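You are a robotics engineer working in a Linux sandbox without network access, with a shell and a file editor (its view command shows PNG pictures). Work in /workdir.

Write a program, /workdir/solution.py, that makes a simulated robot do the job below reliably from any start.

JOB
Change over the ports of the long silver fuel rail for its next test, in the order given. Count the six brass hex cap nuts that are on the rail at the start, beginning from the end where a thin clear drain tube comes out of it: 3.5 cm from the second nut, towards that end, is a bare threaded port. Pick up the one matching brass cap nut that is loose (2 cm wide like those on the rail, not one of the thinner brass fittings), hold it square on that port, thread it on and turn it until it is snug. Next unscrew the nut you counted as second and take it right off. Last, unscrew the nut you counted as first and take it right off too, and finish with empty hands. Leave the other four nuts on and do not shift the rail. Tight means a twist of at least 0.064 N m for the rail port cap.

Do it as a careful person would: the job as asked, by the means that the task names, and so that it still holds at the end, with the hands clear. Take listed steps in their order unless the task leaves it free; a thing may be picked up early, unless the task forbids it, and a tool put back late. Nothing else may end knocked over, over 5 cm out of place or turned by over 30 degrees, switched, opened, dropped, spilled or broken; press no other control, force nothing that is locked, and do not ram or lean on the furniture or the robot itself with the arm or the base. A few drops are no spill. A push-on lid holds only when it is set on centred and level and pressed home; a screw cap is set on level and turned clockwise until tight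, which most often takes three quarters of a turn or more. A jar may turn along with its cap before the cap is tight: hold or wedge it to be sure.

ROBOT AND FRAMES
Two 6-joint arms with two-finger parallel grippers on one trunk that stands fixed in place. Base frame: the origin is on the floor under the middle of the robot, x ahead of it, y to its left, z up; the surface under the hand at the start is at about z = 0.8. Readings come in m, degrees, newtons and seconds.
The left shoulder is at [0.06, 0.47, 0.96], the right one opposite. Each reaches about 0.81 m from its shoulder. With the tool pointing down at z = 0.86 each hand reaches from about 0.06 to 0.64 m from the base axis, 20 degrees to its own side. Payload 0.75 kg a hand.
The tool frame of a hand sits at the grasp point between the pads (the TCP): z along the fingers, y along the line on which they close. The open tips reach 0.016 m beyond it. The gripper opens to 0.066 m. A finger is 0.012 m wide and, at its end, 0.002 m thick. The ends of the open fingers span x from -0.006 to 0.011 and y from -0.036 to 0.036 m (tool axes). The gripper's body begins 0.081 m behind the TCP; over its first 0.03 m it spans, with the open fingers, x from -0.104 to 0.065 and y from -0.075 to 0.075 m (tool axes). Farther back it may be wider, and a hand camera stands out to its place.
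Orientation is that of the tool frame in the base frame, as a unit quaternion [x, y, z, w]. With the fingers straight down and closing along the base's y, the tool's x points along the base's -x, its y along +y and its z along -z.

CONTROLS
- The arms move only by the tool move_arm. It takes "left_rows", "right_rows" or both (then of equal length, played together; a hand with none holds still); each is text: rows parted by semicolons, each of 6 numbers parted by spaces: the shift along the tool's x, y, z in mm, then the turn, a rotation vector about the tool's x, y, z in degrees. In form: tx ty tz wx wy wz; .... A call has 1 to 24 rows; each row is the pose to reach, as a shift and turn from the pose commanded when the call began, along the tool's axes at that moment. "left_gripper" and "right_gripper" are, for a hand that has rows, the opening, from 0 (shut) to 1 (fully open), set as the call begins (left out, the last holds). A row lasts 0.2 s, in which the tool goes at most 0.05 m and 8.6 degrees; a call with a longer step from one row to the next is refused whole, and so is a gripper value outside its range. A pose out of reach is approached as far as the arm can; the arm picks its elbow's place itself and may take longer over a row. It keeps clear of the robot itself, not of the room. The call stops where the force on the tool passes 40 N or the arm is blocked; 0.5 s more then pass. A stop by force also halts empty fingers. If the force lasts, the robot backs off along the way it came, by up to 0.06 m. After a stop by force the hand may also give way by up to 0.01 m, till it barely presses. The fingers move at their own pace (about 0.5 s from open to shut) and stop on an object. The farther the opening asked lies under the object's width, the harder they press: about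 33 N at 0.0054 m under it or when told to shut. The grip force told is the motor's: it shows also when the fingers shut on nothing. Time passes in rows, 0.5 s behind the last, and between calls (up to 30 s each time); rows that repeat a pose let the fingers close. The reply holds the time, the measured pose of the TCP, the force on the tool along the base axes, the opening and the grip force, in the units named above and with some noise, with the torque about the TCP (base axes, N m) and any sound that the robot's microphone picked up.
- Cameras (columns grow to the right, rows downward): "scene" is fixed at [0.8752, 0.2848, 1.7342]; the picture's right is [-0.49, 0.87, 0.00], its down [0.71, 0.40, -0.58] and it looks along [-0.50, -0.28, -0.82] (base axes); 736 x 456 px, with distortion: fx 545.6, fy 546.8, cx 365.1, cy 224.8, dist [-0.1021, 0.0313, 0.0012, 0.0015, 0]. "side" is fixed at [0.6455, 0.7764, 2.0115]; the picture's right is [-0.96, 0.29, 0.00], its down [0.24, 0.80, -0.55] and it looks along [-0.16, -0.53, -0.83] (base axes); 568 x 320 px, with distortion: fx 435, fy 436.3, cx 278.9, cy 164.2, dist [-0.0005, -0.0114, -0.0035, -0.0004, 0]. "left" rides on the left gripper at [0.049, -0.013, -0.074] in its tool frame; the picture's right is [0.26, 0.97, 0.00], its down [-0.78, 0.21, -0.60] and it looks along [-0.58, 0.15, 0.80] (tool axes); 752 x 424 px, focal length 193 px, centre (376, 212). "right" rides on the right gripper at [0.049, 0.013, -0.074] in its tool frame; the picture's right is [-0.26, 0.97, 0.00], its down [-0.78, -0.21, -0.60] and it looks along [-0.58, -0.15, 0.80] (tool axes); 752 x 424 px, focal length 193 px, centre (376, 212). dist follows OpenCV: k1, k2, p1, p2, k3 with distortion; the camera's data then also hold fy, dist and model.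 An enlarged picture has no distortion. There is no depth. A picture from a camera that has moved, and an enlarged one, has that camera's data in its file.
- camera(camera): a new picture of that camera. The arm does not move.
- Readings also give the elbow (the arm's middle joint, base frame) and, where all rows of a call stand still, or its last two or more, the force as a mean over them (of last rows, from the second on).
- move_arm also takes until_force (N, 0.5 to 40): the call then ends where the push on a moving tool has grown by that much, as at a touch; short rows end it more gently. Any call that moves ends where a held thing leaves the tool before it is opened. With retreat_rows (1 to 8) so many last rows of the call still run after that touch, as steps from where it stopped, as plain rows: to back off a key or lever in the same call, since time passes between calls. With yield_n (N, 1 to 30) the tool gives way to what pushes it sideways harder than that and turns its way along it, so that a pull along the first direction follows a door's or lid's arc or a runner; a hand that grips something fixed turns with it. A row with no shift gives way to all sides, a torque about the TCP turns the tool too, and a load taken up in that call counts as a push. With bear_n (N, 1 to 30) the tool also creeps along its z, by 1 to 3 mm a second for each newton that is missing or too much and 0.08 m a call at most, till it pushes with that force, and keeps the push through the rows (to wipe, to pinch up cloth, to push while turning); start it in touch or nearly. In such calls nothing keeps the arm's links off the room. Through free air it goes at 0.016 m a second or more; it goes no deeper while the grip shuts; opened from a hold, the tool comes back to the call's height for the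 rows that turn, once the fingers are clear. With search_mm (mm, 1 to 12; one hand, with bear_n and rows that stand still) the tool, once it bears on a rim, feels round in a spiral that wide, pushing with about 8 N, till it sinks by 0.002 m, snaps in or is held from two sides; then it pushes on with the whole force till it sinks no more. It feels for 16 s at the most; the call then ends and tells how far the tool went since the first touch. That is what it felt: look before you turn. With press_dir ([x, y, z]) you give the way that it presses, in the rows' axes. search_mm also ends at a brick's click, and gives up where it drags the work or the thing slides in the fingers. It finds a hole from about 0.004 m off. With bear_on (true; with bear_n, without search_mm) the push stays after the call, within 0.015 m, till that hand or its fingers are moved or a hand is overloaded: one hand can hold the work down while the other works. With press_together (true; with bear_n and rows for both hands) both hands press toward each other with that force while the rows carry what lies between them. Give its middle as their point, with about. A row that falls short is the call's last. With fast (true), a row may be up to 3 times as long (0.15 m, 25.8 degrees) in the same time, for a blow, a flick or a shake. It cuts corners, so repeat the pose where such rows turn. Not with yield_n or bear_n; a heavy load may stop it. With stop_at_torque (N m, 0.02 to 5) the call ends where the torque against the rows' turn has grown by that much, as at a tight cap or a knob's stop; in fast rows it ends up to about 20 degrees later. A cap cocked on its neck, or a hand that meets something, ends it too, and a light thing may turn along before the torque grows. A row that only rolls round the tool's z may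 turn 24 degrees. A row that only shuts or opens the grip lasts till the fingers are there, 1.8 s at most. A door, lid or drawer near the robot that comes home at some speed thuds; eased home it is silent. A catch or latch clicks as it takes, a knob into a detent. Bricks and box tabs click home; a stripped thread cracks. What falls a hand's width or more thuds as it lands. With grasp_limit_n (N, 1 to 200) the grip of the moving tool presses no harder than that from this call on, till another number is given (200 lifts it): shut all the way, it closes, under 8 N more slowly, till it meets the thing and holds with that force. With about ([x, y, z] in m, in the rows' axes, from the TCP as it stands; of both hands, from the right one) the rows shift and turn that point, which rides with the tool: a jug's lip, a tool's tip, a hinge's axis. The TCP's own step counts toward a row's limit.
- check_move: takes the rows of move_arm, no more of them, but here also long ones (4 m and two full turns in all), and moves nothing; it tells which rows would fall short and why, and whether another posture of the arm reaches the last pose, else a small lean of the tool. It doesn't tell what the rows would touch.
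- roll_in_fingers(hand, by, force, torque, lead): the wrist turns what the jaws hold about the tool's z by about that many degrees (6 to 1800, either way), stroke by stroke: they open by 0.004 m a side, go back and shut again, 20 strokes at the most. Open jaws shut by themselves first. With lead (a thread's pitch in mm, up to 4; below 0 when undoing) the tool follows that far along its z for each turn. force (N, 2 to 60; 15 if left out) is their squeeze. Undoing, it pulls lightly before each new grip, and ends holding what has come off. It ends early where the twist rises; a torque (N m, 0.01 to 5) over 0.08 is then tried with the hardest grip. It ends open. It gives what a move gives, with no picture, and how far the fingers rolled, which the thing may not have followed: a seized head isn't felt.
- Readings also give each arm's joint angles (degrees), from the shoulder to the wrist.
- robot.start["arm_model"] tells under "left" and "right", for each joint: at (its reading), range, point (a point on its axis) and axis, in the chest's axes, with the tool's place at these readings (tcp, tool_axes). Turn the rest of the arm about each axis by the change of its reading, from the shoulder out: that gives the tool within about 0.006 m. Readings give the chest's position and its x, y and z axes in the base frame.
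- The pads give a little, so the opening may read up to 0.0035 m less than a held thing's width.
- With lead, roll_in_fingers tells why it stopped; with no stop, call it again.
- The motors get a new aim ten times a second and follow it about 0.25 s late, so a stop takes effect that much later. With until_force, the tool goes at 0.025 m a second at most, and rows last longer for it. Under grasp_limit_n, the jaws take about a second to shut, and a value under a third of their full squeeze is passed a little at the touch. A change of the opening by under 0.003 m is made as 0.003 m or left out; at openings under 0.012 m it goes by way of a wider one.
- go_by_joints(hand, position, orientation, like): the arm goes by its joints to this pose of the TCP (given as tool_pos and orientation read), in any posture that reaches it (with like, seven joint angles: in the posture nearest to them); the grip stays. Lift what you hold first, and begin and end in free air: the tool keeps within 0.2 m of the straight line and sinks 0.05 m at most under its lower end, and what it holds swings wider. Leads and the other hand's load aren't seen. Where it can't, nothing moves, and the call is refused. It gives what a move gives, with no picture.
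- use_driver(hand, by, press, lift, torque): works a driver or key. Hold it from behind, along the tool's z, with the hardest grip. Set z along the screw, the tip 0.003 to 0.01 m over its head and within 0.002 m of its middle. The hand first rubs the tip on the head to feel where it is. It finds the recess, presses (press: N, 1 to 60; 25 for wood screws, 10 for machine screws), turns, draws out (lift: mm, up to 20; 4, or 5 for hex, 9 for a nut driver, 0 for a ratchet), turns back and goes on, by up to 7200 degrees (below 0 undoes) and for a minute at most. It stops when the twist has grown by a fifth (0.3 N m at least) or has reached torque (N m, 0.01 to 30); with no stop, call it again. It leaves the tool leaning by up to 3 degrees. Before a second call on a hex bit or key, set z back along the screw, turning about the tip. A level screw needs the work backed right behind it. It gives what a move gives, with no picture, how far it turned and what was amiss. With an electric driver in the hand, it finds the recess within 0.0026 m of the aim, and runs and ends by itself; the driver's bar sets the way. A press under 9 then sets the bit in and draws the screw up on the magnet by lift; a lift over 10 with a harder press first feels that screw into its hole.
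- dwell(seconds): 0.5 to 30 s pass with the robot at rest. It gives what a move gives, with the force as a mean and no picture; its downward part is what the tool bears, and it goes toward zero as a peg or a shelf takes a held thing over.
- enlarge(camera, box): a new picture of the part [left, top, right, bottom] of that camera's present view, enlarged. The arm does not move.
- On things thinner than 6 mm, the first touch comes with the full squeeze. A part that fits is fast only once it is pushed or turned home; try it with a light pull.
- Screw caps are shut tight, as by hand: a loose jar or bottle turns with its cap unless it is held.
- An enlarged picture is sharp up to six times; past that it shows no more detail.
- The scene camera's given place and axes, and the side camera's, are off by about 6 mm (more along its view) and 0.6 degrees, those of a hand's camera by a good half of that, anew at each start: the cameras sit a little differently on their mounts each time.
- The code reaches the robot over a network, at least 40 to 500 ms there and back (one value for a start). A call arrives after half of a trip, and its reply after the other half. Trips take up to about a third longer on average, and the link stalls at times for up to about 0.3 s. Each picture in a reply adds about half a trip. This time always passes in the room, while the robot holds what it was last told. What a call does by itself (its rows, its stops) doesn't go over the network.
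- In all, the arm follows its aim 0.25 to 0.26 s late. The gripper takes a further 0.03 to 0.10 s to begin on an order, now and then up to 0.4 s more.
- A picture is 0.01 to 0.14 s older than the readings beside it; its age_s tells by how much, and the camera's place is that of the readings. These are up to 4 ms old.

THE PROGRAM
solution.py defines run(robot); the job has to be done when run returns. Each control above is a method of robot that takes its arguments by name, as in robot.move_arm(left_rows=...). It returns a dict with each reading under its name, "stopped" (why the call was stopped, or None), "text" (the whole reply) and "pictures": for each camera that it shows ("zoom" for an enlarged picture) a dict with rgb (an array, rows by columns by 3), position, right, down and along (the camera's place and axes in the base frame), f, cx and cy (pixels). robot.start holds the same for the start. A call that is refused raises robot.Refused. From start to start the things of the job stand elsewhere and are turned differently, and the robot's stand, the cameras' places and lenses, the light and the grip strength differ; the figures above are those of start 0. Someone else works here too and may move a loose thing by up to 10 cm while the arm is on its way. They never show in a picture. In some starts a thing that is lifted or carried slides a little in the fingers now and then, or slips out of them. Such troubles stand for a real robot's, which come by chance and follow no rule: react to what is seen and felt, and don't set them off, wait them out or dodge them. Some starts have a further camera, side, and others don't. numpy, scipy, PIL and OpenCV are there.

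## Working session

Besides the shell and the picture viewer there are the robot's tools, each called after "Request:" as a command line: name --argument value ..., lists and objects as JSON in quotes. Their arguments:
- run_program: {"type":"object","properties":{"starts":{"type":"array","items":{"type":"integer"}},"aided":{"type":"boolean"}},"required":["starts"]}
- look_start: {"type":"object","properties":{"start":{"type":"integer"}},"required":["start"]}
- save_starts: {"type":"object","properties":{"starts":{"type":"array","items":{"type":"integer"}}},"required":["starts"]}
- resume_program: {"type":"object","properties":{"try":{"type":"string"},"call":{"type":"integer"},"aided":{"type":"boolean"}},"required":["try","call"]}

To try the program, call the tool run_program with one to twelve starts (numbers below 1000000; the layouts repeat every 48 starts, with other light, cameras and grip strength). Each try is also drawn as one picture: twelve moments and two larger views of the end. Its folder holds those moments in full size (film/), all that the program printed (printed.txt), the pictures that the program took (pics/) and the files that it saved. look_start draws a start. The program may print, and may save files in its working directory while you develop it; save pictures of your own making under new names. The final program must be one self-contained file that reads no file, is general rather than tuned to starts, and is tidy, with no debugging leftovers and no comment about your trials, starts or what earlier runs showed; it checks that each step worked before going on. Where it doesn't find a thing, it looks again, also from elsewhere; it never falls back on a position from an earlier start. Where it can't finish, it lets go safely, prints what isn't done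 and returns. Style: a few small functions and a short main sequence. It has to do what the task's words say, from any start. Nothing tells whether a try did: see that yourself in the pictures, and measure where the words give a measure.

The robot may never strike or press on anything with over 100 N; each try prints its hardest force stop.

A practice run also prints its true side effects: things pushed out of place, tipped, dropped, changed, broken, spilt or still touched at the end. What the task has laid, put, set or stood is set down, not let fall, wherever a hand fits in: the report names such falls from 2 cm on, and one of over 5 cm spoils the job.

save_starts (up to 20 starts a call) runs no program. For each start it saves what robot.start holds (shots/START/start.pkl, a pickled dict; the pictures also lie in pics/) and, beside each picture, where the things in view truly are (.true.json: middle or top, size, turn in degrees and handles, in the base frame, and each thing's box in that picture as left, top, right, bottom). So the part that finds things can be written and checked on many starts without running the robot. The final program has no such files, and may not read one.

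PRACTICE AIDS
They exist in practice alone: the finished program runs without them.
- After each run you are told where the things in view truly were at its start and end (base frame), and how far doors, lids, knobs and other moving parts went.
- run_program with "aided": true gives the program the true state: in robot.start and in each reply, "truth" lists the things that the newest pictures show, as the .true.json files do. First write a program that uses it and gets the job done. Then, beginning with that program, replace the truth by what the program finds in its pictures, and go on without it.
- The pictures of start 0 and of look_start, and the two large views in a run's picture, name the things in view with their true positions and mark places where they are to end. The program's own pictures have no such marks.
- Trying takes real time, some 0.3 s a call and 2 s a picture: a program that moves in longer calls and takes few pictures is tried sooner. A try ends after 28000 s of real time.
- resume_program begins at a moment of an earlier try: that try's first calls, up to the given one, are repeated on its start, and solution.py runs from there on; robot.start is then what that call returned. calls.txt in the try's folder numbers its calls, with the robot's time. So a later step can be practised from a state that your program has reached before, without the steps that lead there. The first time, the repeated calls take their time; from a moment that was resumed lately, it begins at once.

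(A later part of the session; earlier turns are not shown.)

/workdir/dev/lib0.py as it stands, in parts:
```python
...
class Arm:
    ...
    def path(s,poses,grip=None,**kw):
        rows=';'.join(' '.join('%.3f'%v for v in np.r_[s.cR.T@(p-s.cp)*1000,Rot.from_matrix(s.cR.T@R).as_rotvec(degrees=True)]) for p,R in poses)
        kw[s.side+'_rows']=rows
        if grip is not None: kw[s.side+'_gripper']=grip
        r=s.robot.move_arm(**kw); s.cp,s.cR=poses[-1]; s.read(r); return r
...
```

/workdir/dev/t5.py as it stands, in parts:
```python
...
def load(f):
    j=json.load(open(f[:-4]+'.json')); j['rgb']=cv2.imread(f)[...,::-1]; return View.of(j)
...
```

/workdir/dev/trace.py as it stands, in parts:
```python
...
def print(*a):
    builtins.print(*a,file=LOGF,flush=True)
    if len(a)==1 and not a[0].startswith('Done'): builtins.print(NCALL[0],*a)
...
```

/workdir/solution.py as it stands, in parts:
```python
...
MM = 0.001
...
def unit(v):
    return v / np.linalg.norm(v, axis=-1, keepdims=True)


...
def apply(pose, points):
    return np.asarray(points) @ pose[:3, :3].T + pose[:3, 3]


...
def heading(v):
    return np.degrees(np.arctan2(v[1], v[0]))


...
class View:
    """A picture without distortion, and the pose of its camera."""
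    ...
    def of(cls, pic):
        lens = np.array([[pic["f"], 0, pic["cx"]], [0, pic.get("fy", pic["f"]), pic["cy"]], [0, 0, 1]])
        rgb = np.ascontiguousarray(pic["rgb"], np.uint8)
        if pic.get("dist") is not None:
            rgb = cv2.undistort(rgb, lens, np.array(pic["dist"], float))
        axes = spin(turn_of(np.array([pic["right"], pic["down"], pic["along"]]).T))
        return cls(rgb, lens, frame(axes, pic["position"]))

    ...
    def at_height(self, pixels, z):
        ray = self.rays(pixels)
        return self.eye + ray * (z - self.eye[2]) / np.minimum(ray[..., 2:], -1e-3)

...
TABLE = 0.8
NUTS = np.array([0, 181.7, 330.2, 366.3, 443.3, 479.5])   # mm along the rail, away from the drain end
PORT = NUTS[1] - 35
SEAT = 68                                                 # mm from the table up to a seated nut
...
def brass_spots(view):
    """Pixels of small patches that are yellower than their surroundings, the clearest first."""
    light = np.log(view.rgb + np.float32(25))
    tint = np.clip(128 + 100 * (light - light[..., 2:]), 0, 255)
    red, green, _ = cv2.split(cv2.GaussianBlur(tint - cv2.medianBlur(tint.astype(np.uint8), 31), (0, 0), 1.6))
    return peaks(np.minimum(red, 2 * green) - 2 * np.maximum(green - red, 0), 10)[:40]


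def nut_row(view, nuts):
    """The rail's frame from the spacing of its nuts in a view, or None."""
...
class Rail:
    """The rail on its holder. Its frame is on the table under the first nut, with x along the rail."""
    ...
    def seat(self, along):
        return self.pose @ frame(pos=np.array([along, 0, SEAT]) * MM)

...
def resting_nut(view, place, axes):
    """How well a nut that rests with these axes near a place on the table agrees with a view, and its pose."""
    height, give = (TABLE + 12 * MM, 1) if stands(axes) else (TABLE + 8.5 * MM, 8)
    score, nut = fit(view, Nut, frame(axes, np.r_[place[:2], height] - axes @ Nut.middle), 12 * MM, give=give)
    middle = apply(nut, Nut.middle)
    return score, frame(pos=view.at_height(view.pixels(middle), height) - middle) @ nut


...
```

Request:
run_program --starts '[117,118,119,120,121,122,125,126,127,128,129,130]'

```text
start 117: the program ran to its end; ended at 518 s after 421 calls; force stops 0; side effects: none; picture: runs/028_start117/film.png
truly, at the start (base frame, m): fuel rail assembly middle [0.571, 0.052, 0.844], turned 177.0 degrees; rail port cap middle [0.487, 0.026, 0.879], turned 177.0 degrees; rail port cap middle [0.479, -0.156, 0.879], turned 177.0 degrees; rail port cap middle [0.494, 0.174, 0.879], turned 177.0 degrees; rail port cap middle [0.496, 0.21, 0.879], turned 177.0 degrees; rail port cap middle [0.4, 0.0, 0.811], turned -90.0 degrees; rail drain tube middle [0.312, -0.253, 0.796]; holder drain tube middle [0.55, 0.086, 0.845]; rail port cap middle [0.5, 0.287, 0.879], turned 177.0 degrees; rail port cap middle [0.501, 0.323, 0.879], turned 177.0 degrees
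truly, at the end (base frame, m): fuel rail assembly middle [0.571, 0.052, 0.844], turned 177.0 degrees; rail port cap middle [0.501, 0.323, 0.879], turned 177.0 degrees; rail port cap middle [0.5, 0.287, 0.879], turned 177.0 degrees; rail drain tube middle [0.312, -0.253, 0.796]; rail port cap middle [0.496, 0.21, 0.879], turned 177.0 degrees; rail port cap middle [0.538, -0.261, 0.811], turned -155.0 degrees; rail port cap middle [0.494, 0.174, 0.879], turned 177.0 degrees; socket latch button middle [0.7, -0.515, 0.883], slid to -0.0 (shut 0.0, open 0.004); test key middle [0.708, -0.639, 0.863], slid to -0.0 (shut 0.0, open 0.002)
truly, parts that move: socket latch button slides from 0 (shut) to 4 (open) mm: -0 at the start, -0 to -0 on the way, -0 at the end; test key slides from 0 (shut) to 2 (open) mm: -0 at the start, -0 to -0 on the way, -0 at the end
The cap nut came tight after 736 degrees.
Done: cap the bare port tightly.
Done: take off the second nut.
Done: take off the first nut.
Done: empty the hands.

start 118: the program ran to its end; ended at 475 s after 372 calls; force stops 0; side effects: none; picture: runs/028_start118/film.png
truly, at the start (base frame, m): fuel rail assembly middle [0.526, 0.084, 0.844], turned 180.0 degrees; rail port cap middle [0.443, 0.201, 0.879], turned 180.0 degrees; rail port cap middle [0.442, 0.238, 0.879], turned 180.0 degrees; rail port cap middle [0.446, -0.129, 0.879], turned 180.0 degrees; rail port cap middle [0.441, 0.315, 0.879], turned 180.0 degrees; rail port cap middle [0.441, 0.351, 0.879], turned 180.0 degrees; rail port cap middle [0.444, 0.053, 0.879], turned 180.0 degrees; rail port cap middle [0.35, 0.0, 0.811], turned -90.0 degrees; rail drain tube middle [0.275, -0.237, 0.833]; holder drain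 tube middle [0.503, 0.117, 0.845]; two-clip lead housing middle [0.701, 0.316, 0.808], turned -179.0 degrees; small centring ring middle [0.734, 0.121, 0.807], turned -90.0 degrees
truly, at the end (base frame, m): fuel rail assembly middle [0.526, 0.084, 0.844], turned 180.0 degrees; rail port cap middle [0.441, 0.351, 0.879], turned 180.0 degrees; rail port cap middle [0.441, 0.315, 0.879], turned 180.0 degrees; rail port cap middle [0.442, 0.238, 0.879], turned 180.0 degrees; rail drain tube middle [0.275, -0.237, 0.833]; rail port cap middle [0.443, 0.201, 0.879], turned 180.0 degrees; socket latch button middle [0.65, -0.515, 0.883], slid to -0.0 (shut 0.0, open 0.004); rail port cap middle [0.518, -0.232, 0.811], turned -150.0 degrees; test key middle [0.658, -0.639, 0.863], slid to -0.0 (shut 0.0, open 0.002); crocodile clip middle [0.685, 0.527, 0.804], turned -90.0 degrees; power key middle [0.658, -0.694, 0.863], slid to -0.0 (shut 0.0, open 0.002); clip jaw lever middle [0.685, 0.54, 0.804], turned to -0.0 degrees (shut 0.0, open 26.0); holder drain tube middle [0.503, 0.117, 0.845]; two-clip lead middle [0.705, 0.427, 0.802]; two-clip lead middle [0.711, 0.425, 0.803]; ohm key middle [0.707, -0.668, 0.863], slid to -0.0 (shut 0.0, open 0.002)
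truly, parts that move: clip jaw lever turns from 0 (shut) to 26 (open) degrees: -0 at the start, -0 to -0 on the way, -0 at the end; clip jaw lever turns from 0 (shut) to 26 (open) degrees: -0 at the start, -0 to -0 on the way, -0 at the end; socket latch button slides from 0 (shut) to 4 (open) mm: -0 at the start, -0 to -0 on the way, -0 at the end; test key slides from 0 (shut) to 2 (open) mm: -0 at the start, -0 to -0 on the way, -0 at the end; clip jaw lever turns from 0 (shut) to 26 (open) degrees: -0 at the start, -0 to -0 on the way, -0 at the end; power key slides from 0 (shut) to 2 (open) mm: -0 at the start, -0 to -0 on the way, -0 at the end; ohm key slides from 0 (shut) to 2 (open) mm: -0 at the start, -0 to -0 on the way, -0 at the end
The cap nut came tight after 735 degrees.
Done: cap the bare port tightly.
Done: take off the second nut.
Done: take off the first nut.
Done: empty the hands.

start 119: the program ran to its end; ended at 578 s after 384 calls; force stops 0; side effects: none; picture: runs/028_start119/film.png
truly, at the start (base frame, m): fuel rail assembly middle [0.535, 0.066, 0.844], turned -180.0 degrees; rail port cap middle [0.453, 0.035, 0.879], turned -180.0 degrees; rail port cap middle [0.455, -0.147, 0.879], turned -180.0 degrees; rail port cap middle [0.451, 0.183, 0.879], turned -180.0 degrees; rail port cap middle [0.451, 0.219, 0.879], turned -180.0 degrees; rail port cap middle [0.35, 0.0, 0.811], turned -90.0 degrees; rail drain tube middle [0.297, -0.272, 0.815]; rail port cap middle [0.45, 0.296, 0.879], turned -180.0 degrees; holder drain tube middle [0.512, 0.099, 0.845]; rail port cap middle [0.449, 0.332, 0.879], turned -180.0 degrees
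truly, at the end (base frame, m): fuel rail assembly middle [0.535, 0.066, 0.844], turned -180.0 degrees; rail port cap middle [0.449, 0.332, 0.879], turned -180.0 degrees; rail port cap middle [0.45, 0.296, 0.879], turned -180.0 degrees; rail drain tube middle [0.297, -0.272, 0.815]; rail port cap middle [0.451, 0.219, 0.879], turned -180.0 degrees; socket latch button middle [0.65, -0.515, 0.883], slid to -0.0 (shut 0.0, open 0.004); rail port cap middle [0.451, 0.183, 0.879], turned -180.0 degrees; rail port cap middle [0.517, -0.251, 0.811], turned 171.0 degrees; rail port cap middle [0.576, 0.219, 0.811], turned -107.0 degrees; crocodile clip middle [0.685, 0.527, 0.804], turned -90.0 degrees; two-clip lead middle [0.705, 0.427, 0.802]; two-clip lead middle [0.711, 0.425, 0.803]; holder drain tube middle [0.512, 0.099, 0.845]; clip jaw lever middle [0.72, 0.546, 0.804], turned to -0.0 degrees (shut 0.0, open 26.0)
truly, parts that move: clip jaw lever turns from 0 (shut) to 26 (open) degrees: -0 at the start, -0 to -0 on the way, -0 at the end; clip jaw lever turns from 0 (shut) to 26 (open) degrees: -0 at the start, -0 to -0 on the way, -0 at the end; clip jaw lever turns from 0 (shut) to 26 (open) degrees: -0 at the start, -0 to -0 on the way, -0 at the end; socket latch button slides from 0 (shut) to 4 (open) mm: -0 at the start, -0 to -0 on the way, -0 at the end; test key slides from 0 (shut) to 2 (open) mm: -0 at the start, -0 to -0 on the way, -0 at the end; power key slides from 0 (shut) to 2 (open) mm: -0 at the start, -0 to -0 on the way, -0 at the end; ohm key slides from 0 (shut) to 2 (open) mm: -0 at the start, -0 to -0 on the way, -0 at the end
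The cap nut came tight after 720 degrees.
Done: cap the bare port tightly.
Done: take off the second nut.
Done: take off the first nut.
Done: empty the hands.

start 120: the program ran to its end; ended at 560 s after 343 calls; force stops 0; side effects: none; picture: runs/028_start120/film.png
truly, at the start (base frame, m): fuel rail assembly middle [0.515, 0.059, 0.844], turned -178.0 degrees; rail port cap middle [0.428, 0.174, 0.879], turned -178.0 degrees; rail port cap middle [0.441, -0.156, 0.879], turned -178.0 degrees; rail port cap middle [0.427, 0.21, 0.879], turned -178.0 degrees; rail port cap middle [0.434, 0.026, 0.879], turned -178.0 degrees; rail port cap middle [0.424, 0.287, 0.879], turned -178.0 degrees; rail drain tube middle [0.272, -0.259, 0.834]; holder drain tube middle [0.491, 0.091, 0.845]; rail port cap middle [0.35, 0.0, 0.811], turned -90.0 degrees; rail port cap middle [0.423, 0.323, 0.879], turned -178.0 degrees
truly, at the end (base frame, m): fuel rail assembly middle [0.515, 0.059, 0.844], turned -178.0 degrees; rail port cap middle [0.423, 0.323, 0.879], turned -178.0 degrees; rail port cap middle [0.424, 0.287, 0.879], turned -178.0 degrees; rail drain tube middle [0.272, -0.259, 0.834]; rail port cap middle [0.427, 0.21, 0.879], turned -178.0 degrees; socket latch button middle [0.65, -0.515, 0.883], slid to -0.0 (shut 0.0, open 0.004); rail port cap middle [0.428, 0.174, 0.879], turned -178.0 degrees; rail port cap middle [0.54, 0.236, 0.811], turned -73.0 degrees; rail port cap middle [0.549, -0.21, 0.811], turned -152.0 degrees; crocodile clip middle [0.685, 0.527, 0.804], turned -90.0 degrees; clip jaw lever middle [0.685, 0.54, 0.804], turned to -0.0 degrees (shut 0.0, open 26.0); two-clip lead middle [0.705, 0.427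, 0.802]; two-clip lead middle [0.711, 0.425, 0.803]; clip jaw lever middle [0.72, 0.546, 0.804], turned to -0.0 degrees (shut 0.0, open 26.0); holder drain tube middle [0.491, 0.091, 0.845]
truly, parts that move: clip jaw lever turns from 0 (shut) to 26 (open) degrees: -0 at the start, -0 to -0 on the way, -0 at the end; clip jaw lever turns from 0 (shut) to 26 (open) degrees: -0 at the start, -0 to -0 on the way, -0 at the end; socket latch button slides from 0 (shut) to 4 (open) mm: -0 at the start, -0 to -0 on the way, -0 at the end; test key slides from 0 (shut) to 2 (open) mm: -0 at the start, -0 to -0 on the way, -0 at the end; power key slides from 0 (shut) to 2 (open) mm: -0 at the start, -0 to -0 on the way, -0 at the end; ohm key slides from 0 (shut) to 2 (open) mm: -0 at the start, -0 to -0 on the way, -0 at the end; clip jaw lever turns from 0 (shut) to 26 (open) degrees: -0 at the start, -0 to -0 on the way, -0 at the end
The cap nut came tight after 719 degrees.
Done: cap the bare port tightly.
Done: take off the second nut.
Done: take off the first nut.
Done: empty the hands.

start 121: the program ran to its end; ended at 509 s after 371 calls; force stops 0; side effects: none; picture: runs/028_start121/film.png
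truly, at the start (base frame, m): fuel rail assembly middle [0.57, 0.096, 0.844], turned -179.0 degrees; rail port cap middle [0.489, 0.063, 0.879], turned -179.0 degrees; rail port cap middle [0.484, 0.211, 0.879], turned -179.0 degrees; rail port cap middle [0.483, 0.248, 0.879], turned -179.0 degrees; rail port cap middle [0.4, 0.0, 0.811], turned -90.0 degrees; holder drain tube middle [0.546, 0.128, 0.845]; rail port cap middle [0.48, 0.324, 0.879], turned -179.0 degrees; rail port cap middle [0.495, -0.119, 0.879], turned -179.0 degrees; rail drain tube middle [0.331, -0.229, 0.807]; rail port cap middle [0.479, 0.361, 0.879], turned -179.0 degrees
truly, at the end (base frame, m): fuel rail assembly middle [0.57, 0.096, 0.844], turned -179.0 degrees; rail port cap middle [0.479, 0.361, 0.879], turned -179.0 degrees; rail port cap middle [0.48, 0.324, 0.879], turned -179.0 degrees; rail port cap middle [0.483, 0.248, 0.879], turned -179.0 degrees; rail port cap middle [0.484, 0.211, 0.879], turned -179.0 degrees; rail drain tube middle [0.331, -0.229, 0.807]; socket latch button middle [0.7, -0.515, 0.883], slid to -0.0 (shut 0.0, open 0.004); rail port cap middle [0.589, -0.211, 0.811], turned -158.0 degrees; test key middle [0.708, -0.639, 0.863], slid to -0.0 (shut 0.0, open 0.002); holder drain tube middle [0.546, 0.128, 0.845]
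truly, parts that move: socket latch button slides from 0 (shut) to 4 (open) mm: -0 at the start, -0 to -0 on the way, -0 at the end; test key slides from 0 (shut) to 2 (open) mm: -0 at the start, -0 to -0 on the way, -0 at the end
The cap nut came tight after 735 degrees.
Done: cap the bare port tightly.
Done: take off the second nut.
Done: take off the first nut.
Done: empty the hands.

start 122: the program ran to its end; ended at 493 s after 326 calls; force stops 0; side effects: none; picture: runs/028_start122/film.png
truly, at the start (base frame, m): fuel rail assembly middle [0.459, 0.192, 0.844], turned 178.0 degrees; rail port cap middle [0.373, -0.019, 0.879], turned 178.0 degrees; rail port cap middle [0.376, 0.163, 0.879], turned 178.0 degrees; rail drain tube middle [0.2, -0.129, 0.842]; rail port cap middle [0.3, 0.05, 0.811], turned -90.0 degrees; rail port cap middle [0.379, 0.312, 0.879], turned 178.0 degrees; rail port cap middle [0.379, 0.348, 0.879], turned 178.0 degrees; holder drain tube middle [0.437, 0.225, 0.845]; rail port cap middle [0.38, 0.425, 0.879], turned 178.0 degrees; rail port cap middle [0.381, 0.461, 0.879], turned 178.0 degrees
truly, at the end (base frame, m): fuel rail assembly middle [0.459, 0.192, 0.844], turned 178.0 degrees; rail port cap middle [0.381, 0.461, 0.879], turned 178.0 degrees; rail port cap middle [0.38, 0.425, 0.879], turned 178.0 degrees; rail port cap middle [0.379, 0.348, 0.879], turned 178.0 degrees; rail port cap middle [0.379, 0.312, 0.879], turned 178.0 degrees; socket latch button middle [0.6, -0.465, 0.883], slid to -0.0 (shut 0.0, open 0.004); holder drain tube middle [0.437, 0.225, 0.845]; test key middle [0.608, -0.589, 0.863], slid to -0.0 (shut 0.0, open 0.002); power key middle [0.608, -0.644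, 0.863], slid to -0.0 (shut 0.0, open 0.002); rail port cap middle [0.376, 0.129, 0.879], turned -91.0 degrees; rail port cap middle [0.289, 0.177, 0.811], turned -137.0 degrees; ohm key middle [0.657, -0.618, 0.863], slid to -0.0 (shut 0.0, open 0.002); two-clip lead middle [0.655, 0.477, 0.802]; two-clip lead middle [0.661, 0.475, 0.803]; two-clip lead housing middle [0.651, 0.366, 0.808], turned -179.0 degrees; A15 unit injector lead middle [0.695, 0.471, 0.804]
truly, parts that move: clip jaw lever turns from 0 (shut) to 26 (open) degrees: -0 at the start, -0 to -0 on the way, -0 at the end; clip jaw lever turns from 0 (shut) to 26 (open) degrees: -0 at the start, -0 to -0 on the way, -0 at the end; socket latch button slides from 0 (shut) to 4 (open) mm: -0 at the start, -0 to -0 on the way, -0 at the end; test key slides from 0 (shut) to 2 (open) mm: -0 at the start, -0 to -0 on the way, -0 at the end; power key slides from 0 (shut) to 2 (open) mm: -0 at the start, -0 to -0 on the way, -0 at the end; ohm key slides from 0 (shut) to 2 (open) mm: -0 at the start, -0 to -0 on the way, -0 at the end; clip jaw lever turns from 0 (shut) to 26 (open) degrees: -0 at the start, -0 to -0 on the way, -0 at the end
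The cap nut came tight after 720 degrees.
Done: cap the bare port tightly.
Done: take off the second nut.
Done: take off the first nut.
Done: empty the hands.

start 125: the program ran to its end; ended at 578 s after 439 calls; force stops 0; side effects: none; picture: runs/028_start125/film.png
truly, at the start (base frame, m): fuel rail assembly middle [0.466, 0.036, 0.844], turned -2.0 degrees; rail port cap middle [0.3, -0.05, 0.811], turned -90.0 degrees; holder drain tube middle [0.488, 0.003, 0.845]; rail port cap middle [0.546, -0.084, 0.879], turned -2.0 degrees; rail port cap middle [0.546, -0.12, 0.879], turned -2.0 degrees; rail port cap middle [0.544, -0.197, 0.879], turned -2.0 degrees; rail port cap middle [0.552, 0.246, 0.879], turned -2.0 degrees; rail port cap middle [0.549, 0.065, 0.879], turned -2.0 degrees; rail port cap middle [0.544, -0.233, 0.879], turned -2.0 degrees; two-clip lead housing middle [0.651, 0.266, 0.808], turned -179.0 degrees; large centring ring middle [0.683, -0.032, 0.807], turned -90.0 degrees; drilled centring ring middle [0.689, -0.145, 0.807], turned -90.0 degrees; two-clip lead middle [0.655, 0.377, 0.802]; A15 lead housing middle [0.688, 0.272, 0.808], turned -180.0 degrees; small centring ring middle [0.684, 0.071, 0.807], turned -90.0 degrees; two-clip lead middle [0.661, 0.375, 0.803]
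truly, at the end (base frame, m): fuel rail assembly middle [0.466, 0.036, 0.844], turned -2.0 degrees; rail port cap middle [0.42, 0.367, 0.811], turned 43.0 degrees; socket latch button middle [0.6, -0.565, 0.883], slid to -0.0 (shut 0.0, open 0.004); rail port cap middle [0.544, -0.233, 0.879], turned -2.0 degrees; rail port cap middle [0.414, 0.199, 0.811], turned -6.0 degrees; crocodile clip middle [0.635, 0.477, 0.804], turned -90.0 degrees; clip jaw lever middle [0.635, 0.49, 0.804], turned to -0.0 degrees (shut 0.0, open 26.0); rail port cap middle [0.544, -0.197, 0.879], turned -2.0 degrees; test key middle [0.608, -0.689, 0.863], slid to -0.0 (shut 0.0, open 0.002); two-clip lead middle [0.655, 0.377, 0.802]; clip jaw lever middle [0.67, 0.496, 0.804], turned to -0.0 degrees (shut 0.0, open 26.0); two-clip lead middle [0.661, 0.375, 0.803]; crocodile clip middle [0.676, 0.487, 0.804], turned -90.0 degrees; A15 big round plug middle [0.694, 0.464, 0.809], turned 5.0 degrees; power key middle [0.608, -0.744, 0.863], slid to -0.0 (shut 0.0, open 0.002); A15 unit injector lead middle [0.695, 0.371, 0.804]
truly, parts that move: clip jaw lever turns from 0 (shut) to 26 (open) degrees: -0 at the start, -0 to -0 on the way, -0 at the end; clip jaw lever turns from 0 (shut) to 26 (open) degrees: -0 at the start, -0 to -0 on the way, -0 at the end; socket latch button slides from 0 (shut) to 4 (open) mm: -0 at the start, -0 to -0 on the way, -0 at the end; test key slides from 0 (shut) to 2 (open) mm: -0 at the start, -0 to -0 on the way, -0 at the end; power key slides from 0 (shut) to 2 (open) mm: -0 at the start, -0 to -0 on the way, -0 at the end; ohm key slides from 0 (shut) to 2 (open) mm: -0 at the start, -0 to -0 on the way, -0 at the end
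The cap nut came tight after 721 degrees.
Done: cap the bare port tightly.
Done: take off the second nut.
Done: take off the first nut.
Done: empty the hands.

start 126: the program ran to its end; ended at 506 s after 417 calls; force stops 0; side effects: none; picture: runs/028_start126/film.png
truly, at the start (base frame, m): fuel rail assembly middle [0.583, 0.056, 0.844], turned -179.0 degrees; rail port cap middle [0.506, -0.158, 0.879], turned -179.0 degrees; rail drain tube middle [0.34, -0.267, 0.811]; rail port cap middle [0.501, 0.024, 0.879], turned -179.0 degrees; rail port cap middle [0.4, 0.05, 0.811], turned -90.0 degrees; rail port cap middle [0.498, 0.172, 0.879], turned -179.0 degrees; holder drain tube middle [0.56, 0.088, 0.845]; rail port cap middle [0.497, 0.208, 0.879], turned -179.0 degrees
truly, at the end (base frame, m): fuel rail assembly middle [0.583, 0.056, 0.844], turned -179.0 degrees; rail port cap middle [0.494, 0.322, 0.879], turned -179.0 degrees; rail port cap middle [0.495, 0.285, 0.879], turned -179.0 degrees; rail drain tube middle [0.34, -0.267, 0.811]; rail port cap middle [0.497, 0.208, 0.879], turned -179.0 degrees; rail port cap middle [0.498, 0.172, 0.879], turned -179.0 degrees; socket latch button middle [0.7, -0.465, 0.883], slid to -0.0 (shut 0.0, open 0.004); rail port cap middle [0.42, -0.149, 0.811], turned -142.0 degrees; test key middle [0.708, -0.589, 0.863], slid to -0.0 (shut 0.0, open 0.002); power key middle [0.708, -0.644, 0.863], slid to -0.0 (shut 0.0, open 0.002); rail port cap middle [0.636, 0.219, 0.811], turned -168.0 degrees
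truly, parts that move: socket latch button slides from 0 (shut) to 4 (open) mm: -0 at the start, -0 to -0 on the way, -0 at the end; test key slides from 0 (shut) to 2 (open) mm: -0 at the start, -0 to -0 on the way, -0 at the end; power key slides from 0 (shut) to 2 (open) mm: -0 at the start, -0 to -0 on the way, -0 at the end
cap_port: the right hand does not see the nut
The cap nut came tight after 721 degrees.
Done: cap the bare port tightly.
Done: take off the second nut.
Done: take off the first nut.
Done: empty the hands.

start 127: the program ran to its end; ended at 478 s after 338 calls; force stops 0; side effects: none; picture: runs/028_start127/film.png
truly, at the start (base frame, m): fuel rail assembly middle [0.491, 0.131, 0.844], turned 179.0 degrees; rail port cap middle [0.406, -0.08, 0.879], turned 179.0 degrees; rail port cap middle [0.41, 0.25, 0.879], turned 179.0 degrees; rail port cap middle [0.408, 0.102, 0.879], turned 179.0 degrees; rail drain tube middle [0.238, -0.204, 0.838]; rail port cap middle [0.41, 0.286, 0.879], turned 179.0 degrees; rail port cap middle [0.3, 0.05, 0.811], turned -90.0 degrees; rail port cap middle [0.411, 0.363, 0.879], turned 179.0 degrees; rail port cap middle [0.412, 0.399, 0.879], turned 179.0 degrees; holder drain tube middle [0.469, 0.164, 0.845]
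truly, at the end (base frame, m): fuel rail assembly middle [0.491, 0.131, 0.844], turned 179.0 degrees; rail port cap middle [0.412, 0.399, 0.879], turned 179.0 degrees; rail port cap middle [0.411, 0.363, 0.879], turned 179.0 degrees; rail port cap middle [0.41, 0.286, 0.879], turned 179.0 degrees; rail port cap middle [0.41, 0.25, 0.879], turned 179.0 degrees; socket latch button middle [0.6, -0.465, 0.883], slid to -0.0 (shut 0.0, open 0.004); test key middle [0.608, -0.589, 0.863], slid to -0.0 (shut 0.0, open 0.002); rail port cap middle [0.53, 0.295, 0.811], turned -107.0 degrees; rail drain tube middle [0.238, -0.204, 0.838]; power key middle [0.608, -0.644, 0.863], slid to -0.0 (shut 0.0, open 0.002); ohm key middle [0.657, -0.618, 0.863], slid to -0.0 (shut 0.0, open 0.002); holder drain tube middle [0.469, 0.164, 0.845]; crocodile clip middle [0.635, 0.577, 0.804], turned -90.0 degrees; two-clip lead middle [0.655, 0.477, 0.802]; clip jaw lever middle [0.635, 0.59, 0.804], turned to -0.0 degrees (shut 0.0, open 26.0); two-clip lead middle [0.661, 0.475, 0.803]
truly, parts that move: clip jaw lever turns from 0 (shut) to 26 (open) degrees: -0 at the start, -0 to -0 on the way, -0 at the end; clip jaw lever turns from 0 (shut) to 26 (open) degrees: -0 at the start, -0 to -0 on the way, -0 at the end; socket latch button slides from 0 (shut) to 4 (open) mm: -0 at the start, -0 to -0 on the way, -0 at the end; test key slides from 0 (shut) to 2 (open) mm: -0 at the start, -0 to -0 on the way, -0 at the end; power key slides from 0 (shut) to 2 (open) mm: -0 at the start, -0 to -0 on the way, -0 at the end; ohm key slides from 0 (shut) to 2 (open) mm: -0 at the start, -0 to -0 on the way, -0 at the end; clip jaw lever turns from 0 (shut) to 26 (open) degrees: -0 at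 the start, -0 to -0 on the way, -0 at the end
The cap nut came tight after 734 degrees.
Done: cap the bare port tightly.
Done: take off the second nut.
Done: take off the first nut.
Done: empty the hands.

start 128: the program ran to its end; ended at 464 s after 315 calls; force stops 0; side effects: none; picture: runs/028_start128/film.png
truly, at the start (base frame, m): fuel rail assembly middle [0.536, 0.13, 0.844], turned 179.0 degrees; rail port cap middle [0.454, 0.1, 0.879], turned 179.0 degrees; rail port cap middle [0.454, 0.249, 0.879], turned 179.0 degrees; rail port cap middle [0.454, 0.285, 0.879], turned 179.0 degrees; holder drain tube middle [0.514, 0.163, 0.845]; rail port cap middle [0.453, -0.082, 0.879], turned 179.0 degrees; rail port cap middle [0.35, 0.0, 0.811], turned -90.0 degrees; rail port cap middle [0.454, 0.362, 0.879], turned 179.0 degrees; rail drain tube middle [0.294, -0.205, 0.814]; rail port cap middle [0.454, 0.398, 0.879], turned 179.0 degrees
truly, at the end (base frame, m): fuel rail assembly middle [0.536, 0.13, 0.844], turned 179.0 degrees; rail port cap middle [0.454, 0.398, 0.879], turned 179.0 degrees; rail port cap middle [0.454, 0.362, 0.879], turned 179.0 degrees; rail port cap middle [0.454, 0.285, 0.879], turned 179.0 degrees; rail port cap middle [0.454, 0.248, 0.879], turned 179.0 degrees; socket latch button middle [0.65, -0.515, 0.883], slid to -0.0 (shut 0.0, open 0.004); rail drain tube middle [0.294, -0.205, 0.814]; holder drain tube middle [0.514, 0.163, 0.845]; rail port cap middle [0.334, 0.129, 0.811], turned -138.0 degrees; crocodile clip middle [0.685, 0.527, 0.804], turned -90.0 degrees; clip jaw lever middle [0.685, 0.54, 0.804], turned to -0.0 degrees (shut 0.0, open 26.0); rail port cap middle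 [0.544, -0.17, 0.811], turned -148.0 degrees; two-clip lead middle [0.705, 0.427, 0.802]; two-clip lead middle [0.711, 0.425, 0.803]; rail port cap middle [0.454, 0.066, 0.879], turned -105.0 degrees; clip jaw lever middle [0.72, 0.546, 0.804], turned to -0.0 degrees (shut 0.0, open 26.0)
truly, parts that move: clip jaw lever turns from 0 (shut) to 26 (open) degrees: -0 at the start, -0 to -0 on the way, -0 at the end; clip jaw lever turns from 0 (shut) to 26 (open) degrees: -0 at the start, -0 to -0 on the way, -0 at the end; test key slides from 0 (shut) to 2 (open) mm: -0 at the start, -0 to -0 on the way, -0 at the end; power key slides from 0 (shut) to 2 (open) mm: -0 at the start, -0 to -0 on the way, -0 at the end; clip jaw lever turns from 0 (shut) to 26 (open) degrees: -0 at the start, -0 to -0 on the way, -0 at the end; ohm key slides from 0 (shut) to 2 (open) mm: -0 at the start, -0 to -0 on the way, -0 at the end; socket latch button slides from 0 (shut) to 4 (open) mm: -0 at the start, -0 to -0 on the way, -0 at the end
The cap nut came tight after 735 degrees.
Done: cap the bare port tightly.
Done: take off the second nut.
Done: take off the first nut.
Done: empty the hands.

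start 129: the program ran to its end; ended at 441 s after 323 calls; force stops 0; side effects: none; picture: runs/028_start129/film.png
truly, at the start (base frame, m): fuel rail assembly middle [0.472, 0.096, 0.844], turned -179.0 degrees; rail port cap middle [0.394, -0.118, 0.879], turned -179.0 degrees; rail port cap middle [0.39, 0.064, 0.879], turned -179.0 degrees; rail port cap middle [0.387, 0.212, 0.879], turned -179.0 degrees; rail drain tube middle [0.224, -0.222, 0.84]; rail port cap middle [0.386, 0.249, 0.879], turned -179.0 degrees; rail port cap middle [0.3, 0.0, 0.811], turned -90.0 degrees; holder drain tube middle [0.449, 0.128, 0.845]; rail port cap middle [0.385, 0.326, 0.879], turned -179.0 degrees; rail port cap middle [0.384, 0.362, 0.879], turned -179.0 degrees; drilled centring ring middle [0.689, -0.095, 0.807], turned -90.0 degrees; large centring ring middle [0.683, 0.018, 0.807], turned -90.0 degrees
truly, at the end (base frame, m): fuel rail assembly middle [0.472, 0.096, 0.844], turned -179.0 degrees; rail port cap middle [0.384, 0.362, 0.879], turned -179.0 degrees; rail port cap middle [0.385, 0.326, 0.879], turned -179.0 degrees; rail port cap middle [0.386, 0.249, 0.879], turned -179.0 degrees; socket latch button middle [0.6, -0.515, 0.883], slid to -0.0 (shut 0.0, open 0.004); rail port cap middle [0.387, 0.212, 0.879], turned -179.0 degrees; rail drain tube middle [0.224, -0.222, 0.84]; crocodile clip middle [0.635, 0.527, 0.804], turned -90.0 degrees; clip jaw lever middle [0.635, 0.54, 0.804], turned to -0.0 degrees (shut 0.0, open 26.0); power key middle [0.608, -0.694, 0.863], slid to -0.0 (shut 0.0, open 0.002); two-clip lead middle [0.655, 0.427, 0.802]; two-clip lead middle [0.661, 0.425, 0.803]; holder drain tube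 middle [0.449, 0.128, 0.845]; clip jaw lever middle [0.67, 0.546, 0.804], turned to -0.0 degrees (shut 0.0, open 26.0); crocodile clip middle [0.676, 0.537, 0.804], turned -90.0 degrees; two-clip lead housing middle [0.651, 0.316, 0.808], turned -179.0 degrees
truly, parts that move: clip jaw lever turns from 0 (shut) to 26 (open) degrees: -0 at the start, -0 to -0 on the way, -0 at the end; clip jaw lever turns from 0 (shut) to 26 (open) degrees: -0 at the start, -0 to -0 on the way, -0 at the end; socket latch button slides from 0 (shut) to 4 (open) mm: -0 at the start, -0 to -0 on the way, -0 at the end; ohm key slides from 0 (shut) to 2 (open) mm: -0 at the start, -0 to -0 on the way, -0 at the end; test key slides from 0 (shut) to 2 (open) mm: -0 at the start, -0 to -0 on the way, -0 at the end; clip jaw lever turns from 0 (shut) to 26 (open) degrees: -0 at the start, -0 to -0 on the way, -0 at the end; power key slides from 0 (shut) to 2 (open) mm: -0 at the start, -0 to -0 on the way, -0 at the end
The cap nut came tight after 720 degrees.
Done: cap the bare port tightly.
Done: take off the second nut.
Done: take off the first nut.
Done: empty the hands.

start 130: the program ran to its end; ended at 503 s after 409 calls; force stops 0; side effects: none; picture: runs/028_start130/film.png
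truly, at the start (base frame, m): fuel rail assembly middle [0.465, 0.017, 0.844], turned 1.0 degrees; rail port cap middle [0.3, -0.05, 0.811], turned -90.0 degrees; holder drain tube middle [0.489, -0.015, 0.845]; rail port cap middle [0.552, -0.098, 0.879], turned 1.0 degrees; rail port cap middle [0.553, -0.134, 0.879], turned 1.0 degrees; rail port cap middle [0.546, 0.05, 0.879], turned 1.0 degrees; rail port cap middle [0.556, -0.211, 0.879], turned 1.0 degrees; rail port cap middle [0.557, -0.248, 0.879], turned 1.0 degrees; rail port cap middle [0.539, 0.232, 0.879], turned 1.0 degrees; large centring ring middle [0.683, -0.032, 0.807], turned -90.0 degrees; drilled centring ring middle [0.689, -0.145, 0.807], turned -90.0 degrees; small centring ring middle [0.684, 0.071, 0.807], turned -90.0 degrees
truly, at the end (base frame, m): fuel rail assembly middle [0.465, 0.017, 0.844], turned 1.0 degrees; rail port cap middle [0.45, 0.441, 0.811], turned 55.0 degrees; socket latch button middle [0.6, -0.565, 0.883], slid to -0.0 (shut 0.0, open 0.004); rail port cap middle [0.557, -0.248, 0.879], turned 1.0 degrees; rail port cap middle [0.556, -0.211, 0.879], turned 2.0 degrees; crocodile clip middle [0.635, 0.477, 0.804], turned -90.0 degrees; clip jaw lever middle [0.635, 0.49, 0.804], turned to -0.0 degrees (shut 0.0, open 26.0); rail port cap middle [0.346, 0.164, 0.811], turned 2.0 degrees; two-clip lead middle [0.655, 0.377, 0.802]; two-clip lead middle [0.661, 0.375, 0.803]; crocodile clip middle [0.676, 0.487, 0.804], turned -90.0 degrees; A15 big round plug middle [0.694, 0.464, 0.809], turned 5.0 degrees; rail port cap middle [0.553, -0.134, 0.879], turned 2.0 degrees; A15 unit injector lead middle [0.695, 0.371, 0.804]; two-clip lead housing middle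 [0.651, 0.266, 0.808], turned -179.0 degrees; rail drain tube middle [0.706, 0.345, 0.822]
truly, parts that move: clip jaw lever turns from 0 (shut) to 26 (open) degrees: -0 at the start, -0 to -0 on the way, -0 at the end; clip jaw lever turns from 0 (shut) to 26 (open) degrees: -0 at the start, -0 to -0 on the way, -0 at the end; clip jaw lever turns from 0 (shut) to 26 (open) degrees: -0 at the start, -0 to -0 on the way, -0 at the end; socket latch button slides from 0 (shut) to 4 (open) mm: -0 at the start, -0 to -0 on the way, -0 at the end
The cap nut came tight after 720 degrees.
Done: cap the bare port tightly.
Done: take off the second nut.
Done: take off the first nut.
Done: empty the hands.
```

```bash
cd /workdir; head -50 runs/028_start126/calls.txt | cut -c1-170; ls runs/028_start126/pics | head -60 | tr '\n' ' '; ls runs/028_start126/film
```

```text
1 1.6 s go_by_joints
2 2.5 s move_arm
3 2.5 s enlarge
4 4.8 s go_by_joints
5 5.6 s move_arm
6 5.7 s enlarge
7 6.1 s camera
8 6.5 s camera
9 7.8 s move_arm
10 9.5 s go_by_joints
11 9.6 s enlarge
12 9.8 s enlarge
13 10.4 s enlarge
14 10.9 s enlarge
15 13.2 s go_by_joints
16 13.3 s camera
17 13.6 s enlarge
18 15.7 s go_by_joints
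19 15.8 s enlarge
20 17.8 s go_by_joints
21 18.6 s move_arm
22 20.3 s go_by_joints
23 20.4 s enlarge
24 20.5 s enlarge
25 21.1 s enlarge
26 21.7 s enlarge
27 24.1 s go_by_joints
28 24.1 s camera
29 24.4 s enlarge
30 25.1 s enlarge
31 27.4 s go_by_joints
32 27.4 s enlarge
33 27.6 s enlarge
34 30.0 s go_by_joints
35 31.0 s move_arm
36 32.8 s go_by_joints
37 32.9 s enlarge
38 33.0 s enlarge
39 35.8 s move_arm
40 35.8 s enlarge
41 38.6 s move_arm
42 38.7 s enlarge
43 39.8 s move_arm
44 39.9 s enlarge
45 41.5 s move_arm
46 41.6 s enlarge
47 43.1 s move_arm
48 44.5 s move_arm
49 44.6 s enlarge
50 47.1 s move_arm
000_left.json 000_left.png 000_right.json 000_right.png 000_scene.json 000_scene.png 000_side.json 000_side.png 003_zoom.json 003_zoom.png 007_zoom.json 007_zoom.png 008_scene.json 008_scene.png 009_side.json 009_side.png 012_zoom.json 012_zoom.png 013_zoom.json 013_zoom.png 014_zoom.json 014_zoom.png 015_zoom.json 015_zoom.png 018_scene.json 018_scene.png 019_zoom.json 019_zoom.png 021_zoom.json 021_zoom.png 026_zoom.json 026_zoom.png 027_zoom.json 027_zoom.png 028_zoom.json 028_zoom.png 029_zoom.json 029_zoom.png 032_scene.json 032_scene.png 033_zoom.json 033_zoom.png 034_zoom.json 034_zoom.png 036_zoom.json 036_zoom.png 037_zoom.json 037_zoom.png 042_zoom.json 042_zoom.png 043_zoom.json 043_zoom.png 046_zoom.json 046_zoom.png 048_zoom.json 048_zoom.png 050_zoom.json 050_zoom.png 053_zoom.json 053_zoom.png 00_0s.png
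01_13s.png
02_42s.png
03_63s.png
04_96s.png
05_120s.png
06_170s.png
07_213s.png
08_297s.png
09_355s.png
10_461s.png
11_506s.png
```

View /workdir/runs/028_start126/film.png

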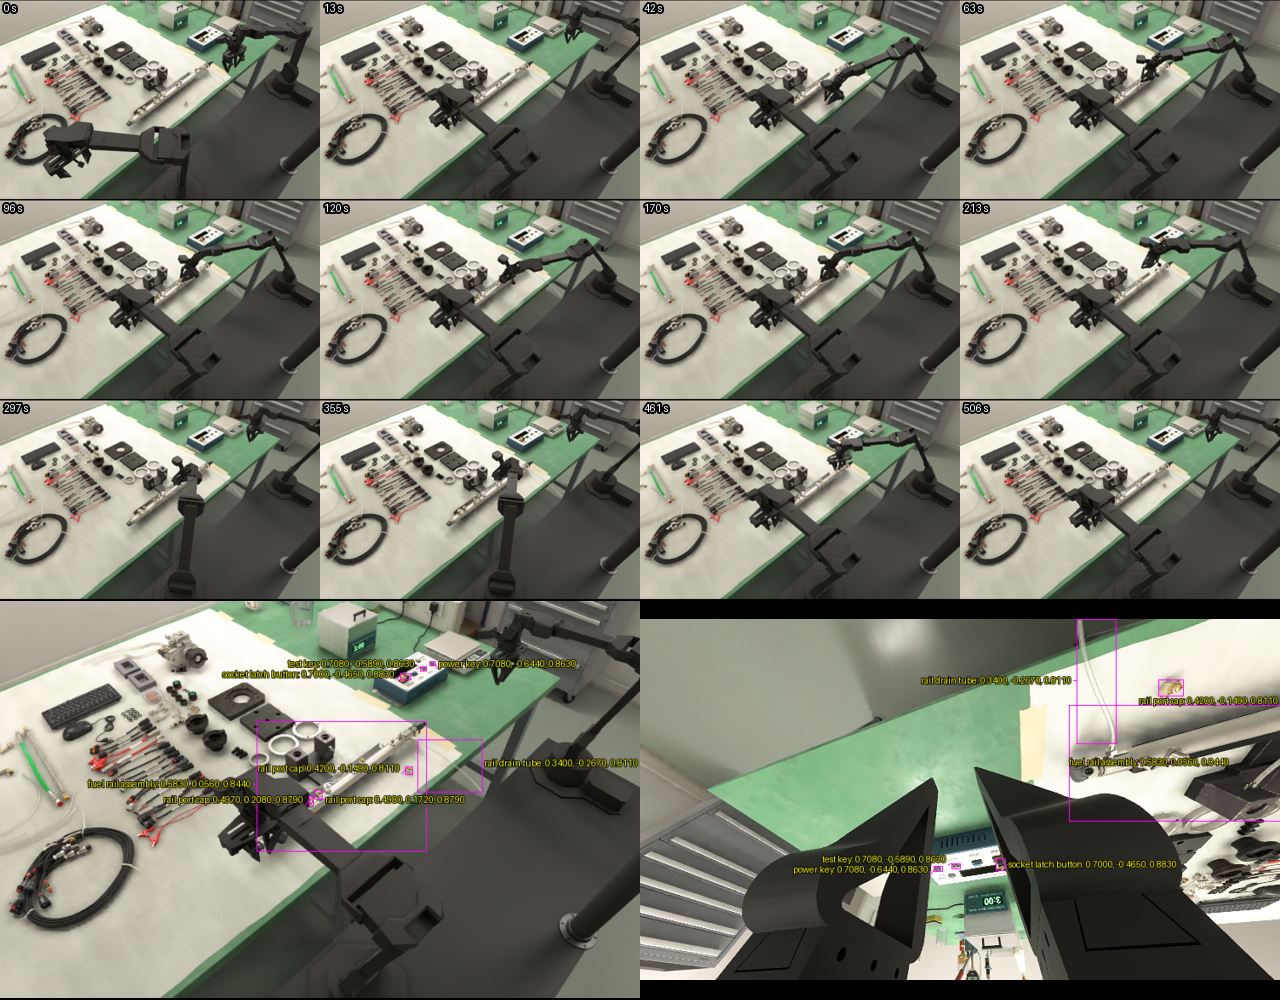

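```bash
cd /workdir; python3 - <<'E'
import cv2,numpy as np
d='runs/028_start126/pics/'
ims=[cv2.resize(cv2.imread(d+n+'.png'),(640,390)) for n in ('018_scene','032_scene','021_zoom','036_zoom')]
cv2.imwrite('dev/m126.png',np.vstack([np.hstack(ims[:2]),np.hstack(ims[2:])]))
E
```

```text
(no output)
```

View /workdir/dev/m126.png

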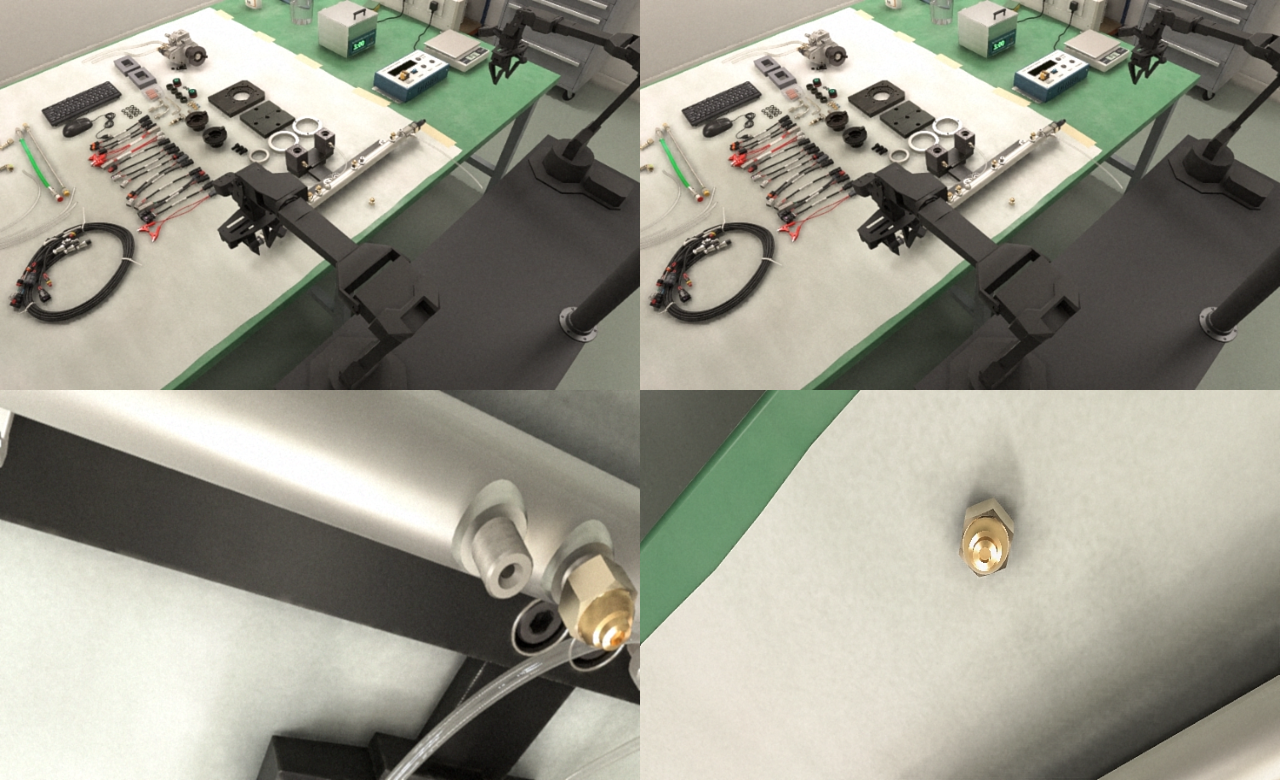

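```bash
cd /workdir; cat > dev/q126.py <<'E'
import cv2,numpy as np,json,sys
sys.path.insert(0,'.')
from solution import *
np.set_printoptions(precision=3,suppress=True)
d='runs/028_start126/pics/'
def V(n):
    p=json.load(open(d+n+'.json'));p['rgb']=cv2.imread(d+n+'.png')[...,::-1];return View.of(p)
for n in ('008_scene','009_side','018_scene','032_scene'):
    r=nut_row(V(n),NUTS);print(n,None if r is None else (r[:3,3],heading(r[:3,0])))
rail=Rail(nut_row(V('009_side'),NUTS))
for n in ('018_scene','032_scene'):
    v=V(n);port=rail.seat(PORT)[:3,3]
    sp=sorted(v.at_height(brass_spots(v),TABLE+.013),key=lambda p:np.linalg.norm(p-port))[:6]
    tops = apply(rail.pose, np.array([[a, 0, SEAT + 16] for a in NUTS]) * MM)
    for p in sp: print(n,p,np.linalg.norm(np.cross(tops - p, unit(v.eye - p)), axis=1).min().round(4))
for n in ('019_zoom','033_zoom','034_zoom'):
    z=V(n);pl=z.at_height(np.array(z.rgb.shape[1::-1])/2,TABLE+.013);s,nut=resting_nut(z,pl,np.eye(3));print(n,pl,s,nut[:3,3])
cv2.imwrite('dev/m126.png',np.hstack([cv2.resize(cv2.imread(d+n+'.png'),(480,300)) for n in ('019_zoom','033_zoom','034_zoom')]))
E
python3 dev/q126.py
```

```text
008_scene None
009_side (array([ 0.506, -0.163,  0.8  ]), np.float64(91.34708824130715))
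018_scene None
032_scene None
018_scene [ 0.556 -0.038  0.813] 0.0052
018_scene [0.407 0.039 0.813] 0.1195
018_scene [0.551 0.122 0.813] 0.0042
018_scene [0.552 0.159 0.813] 0.0061
018_scene [0.662 0.082 0.813] 0.0852
018_scene [ 0.562 -0.237  0.813] 0.0063
032_scene [ 0.556 -0.038  0.813] 0.0052
032_scene [0.407 0.039 0.813] 0.1195
032_scene [0.551 0.122 0.813] 0.0042
032_scene [0.552 0.159 0.813] 0.0061
032_scene [0.66  0.08  0.813] 0.084
032_scene [ 0.562 -0.237  0.813] 0.0063
019_zoom [ 0.56  -0.041  0.813] 0.0 [ 0.56  -0.041  0.8  ]
033_zoom [ 0.56  -0.041  0.813] 0.0 [ 0.56  -0.041  0.8  ]
034_zoom [0.409 0.038 0.813] 0.5421563714594844 [0.407 0.04  0.8  ]
```

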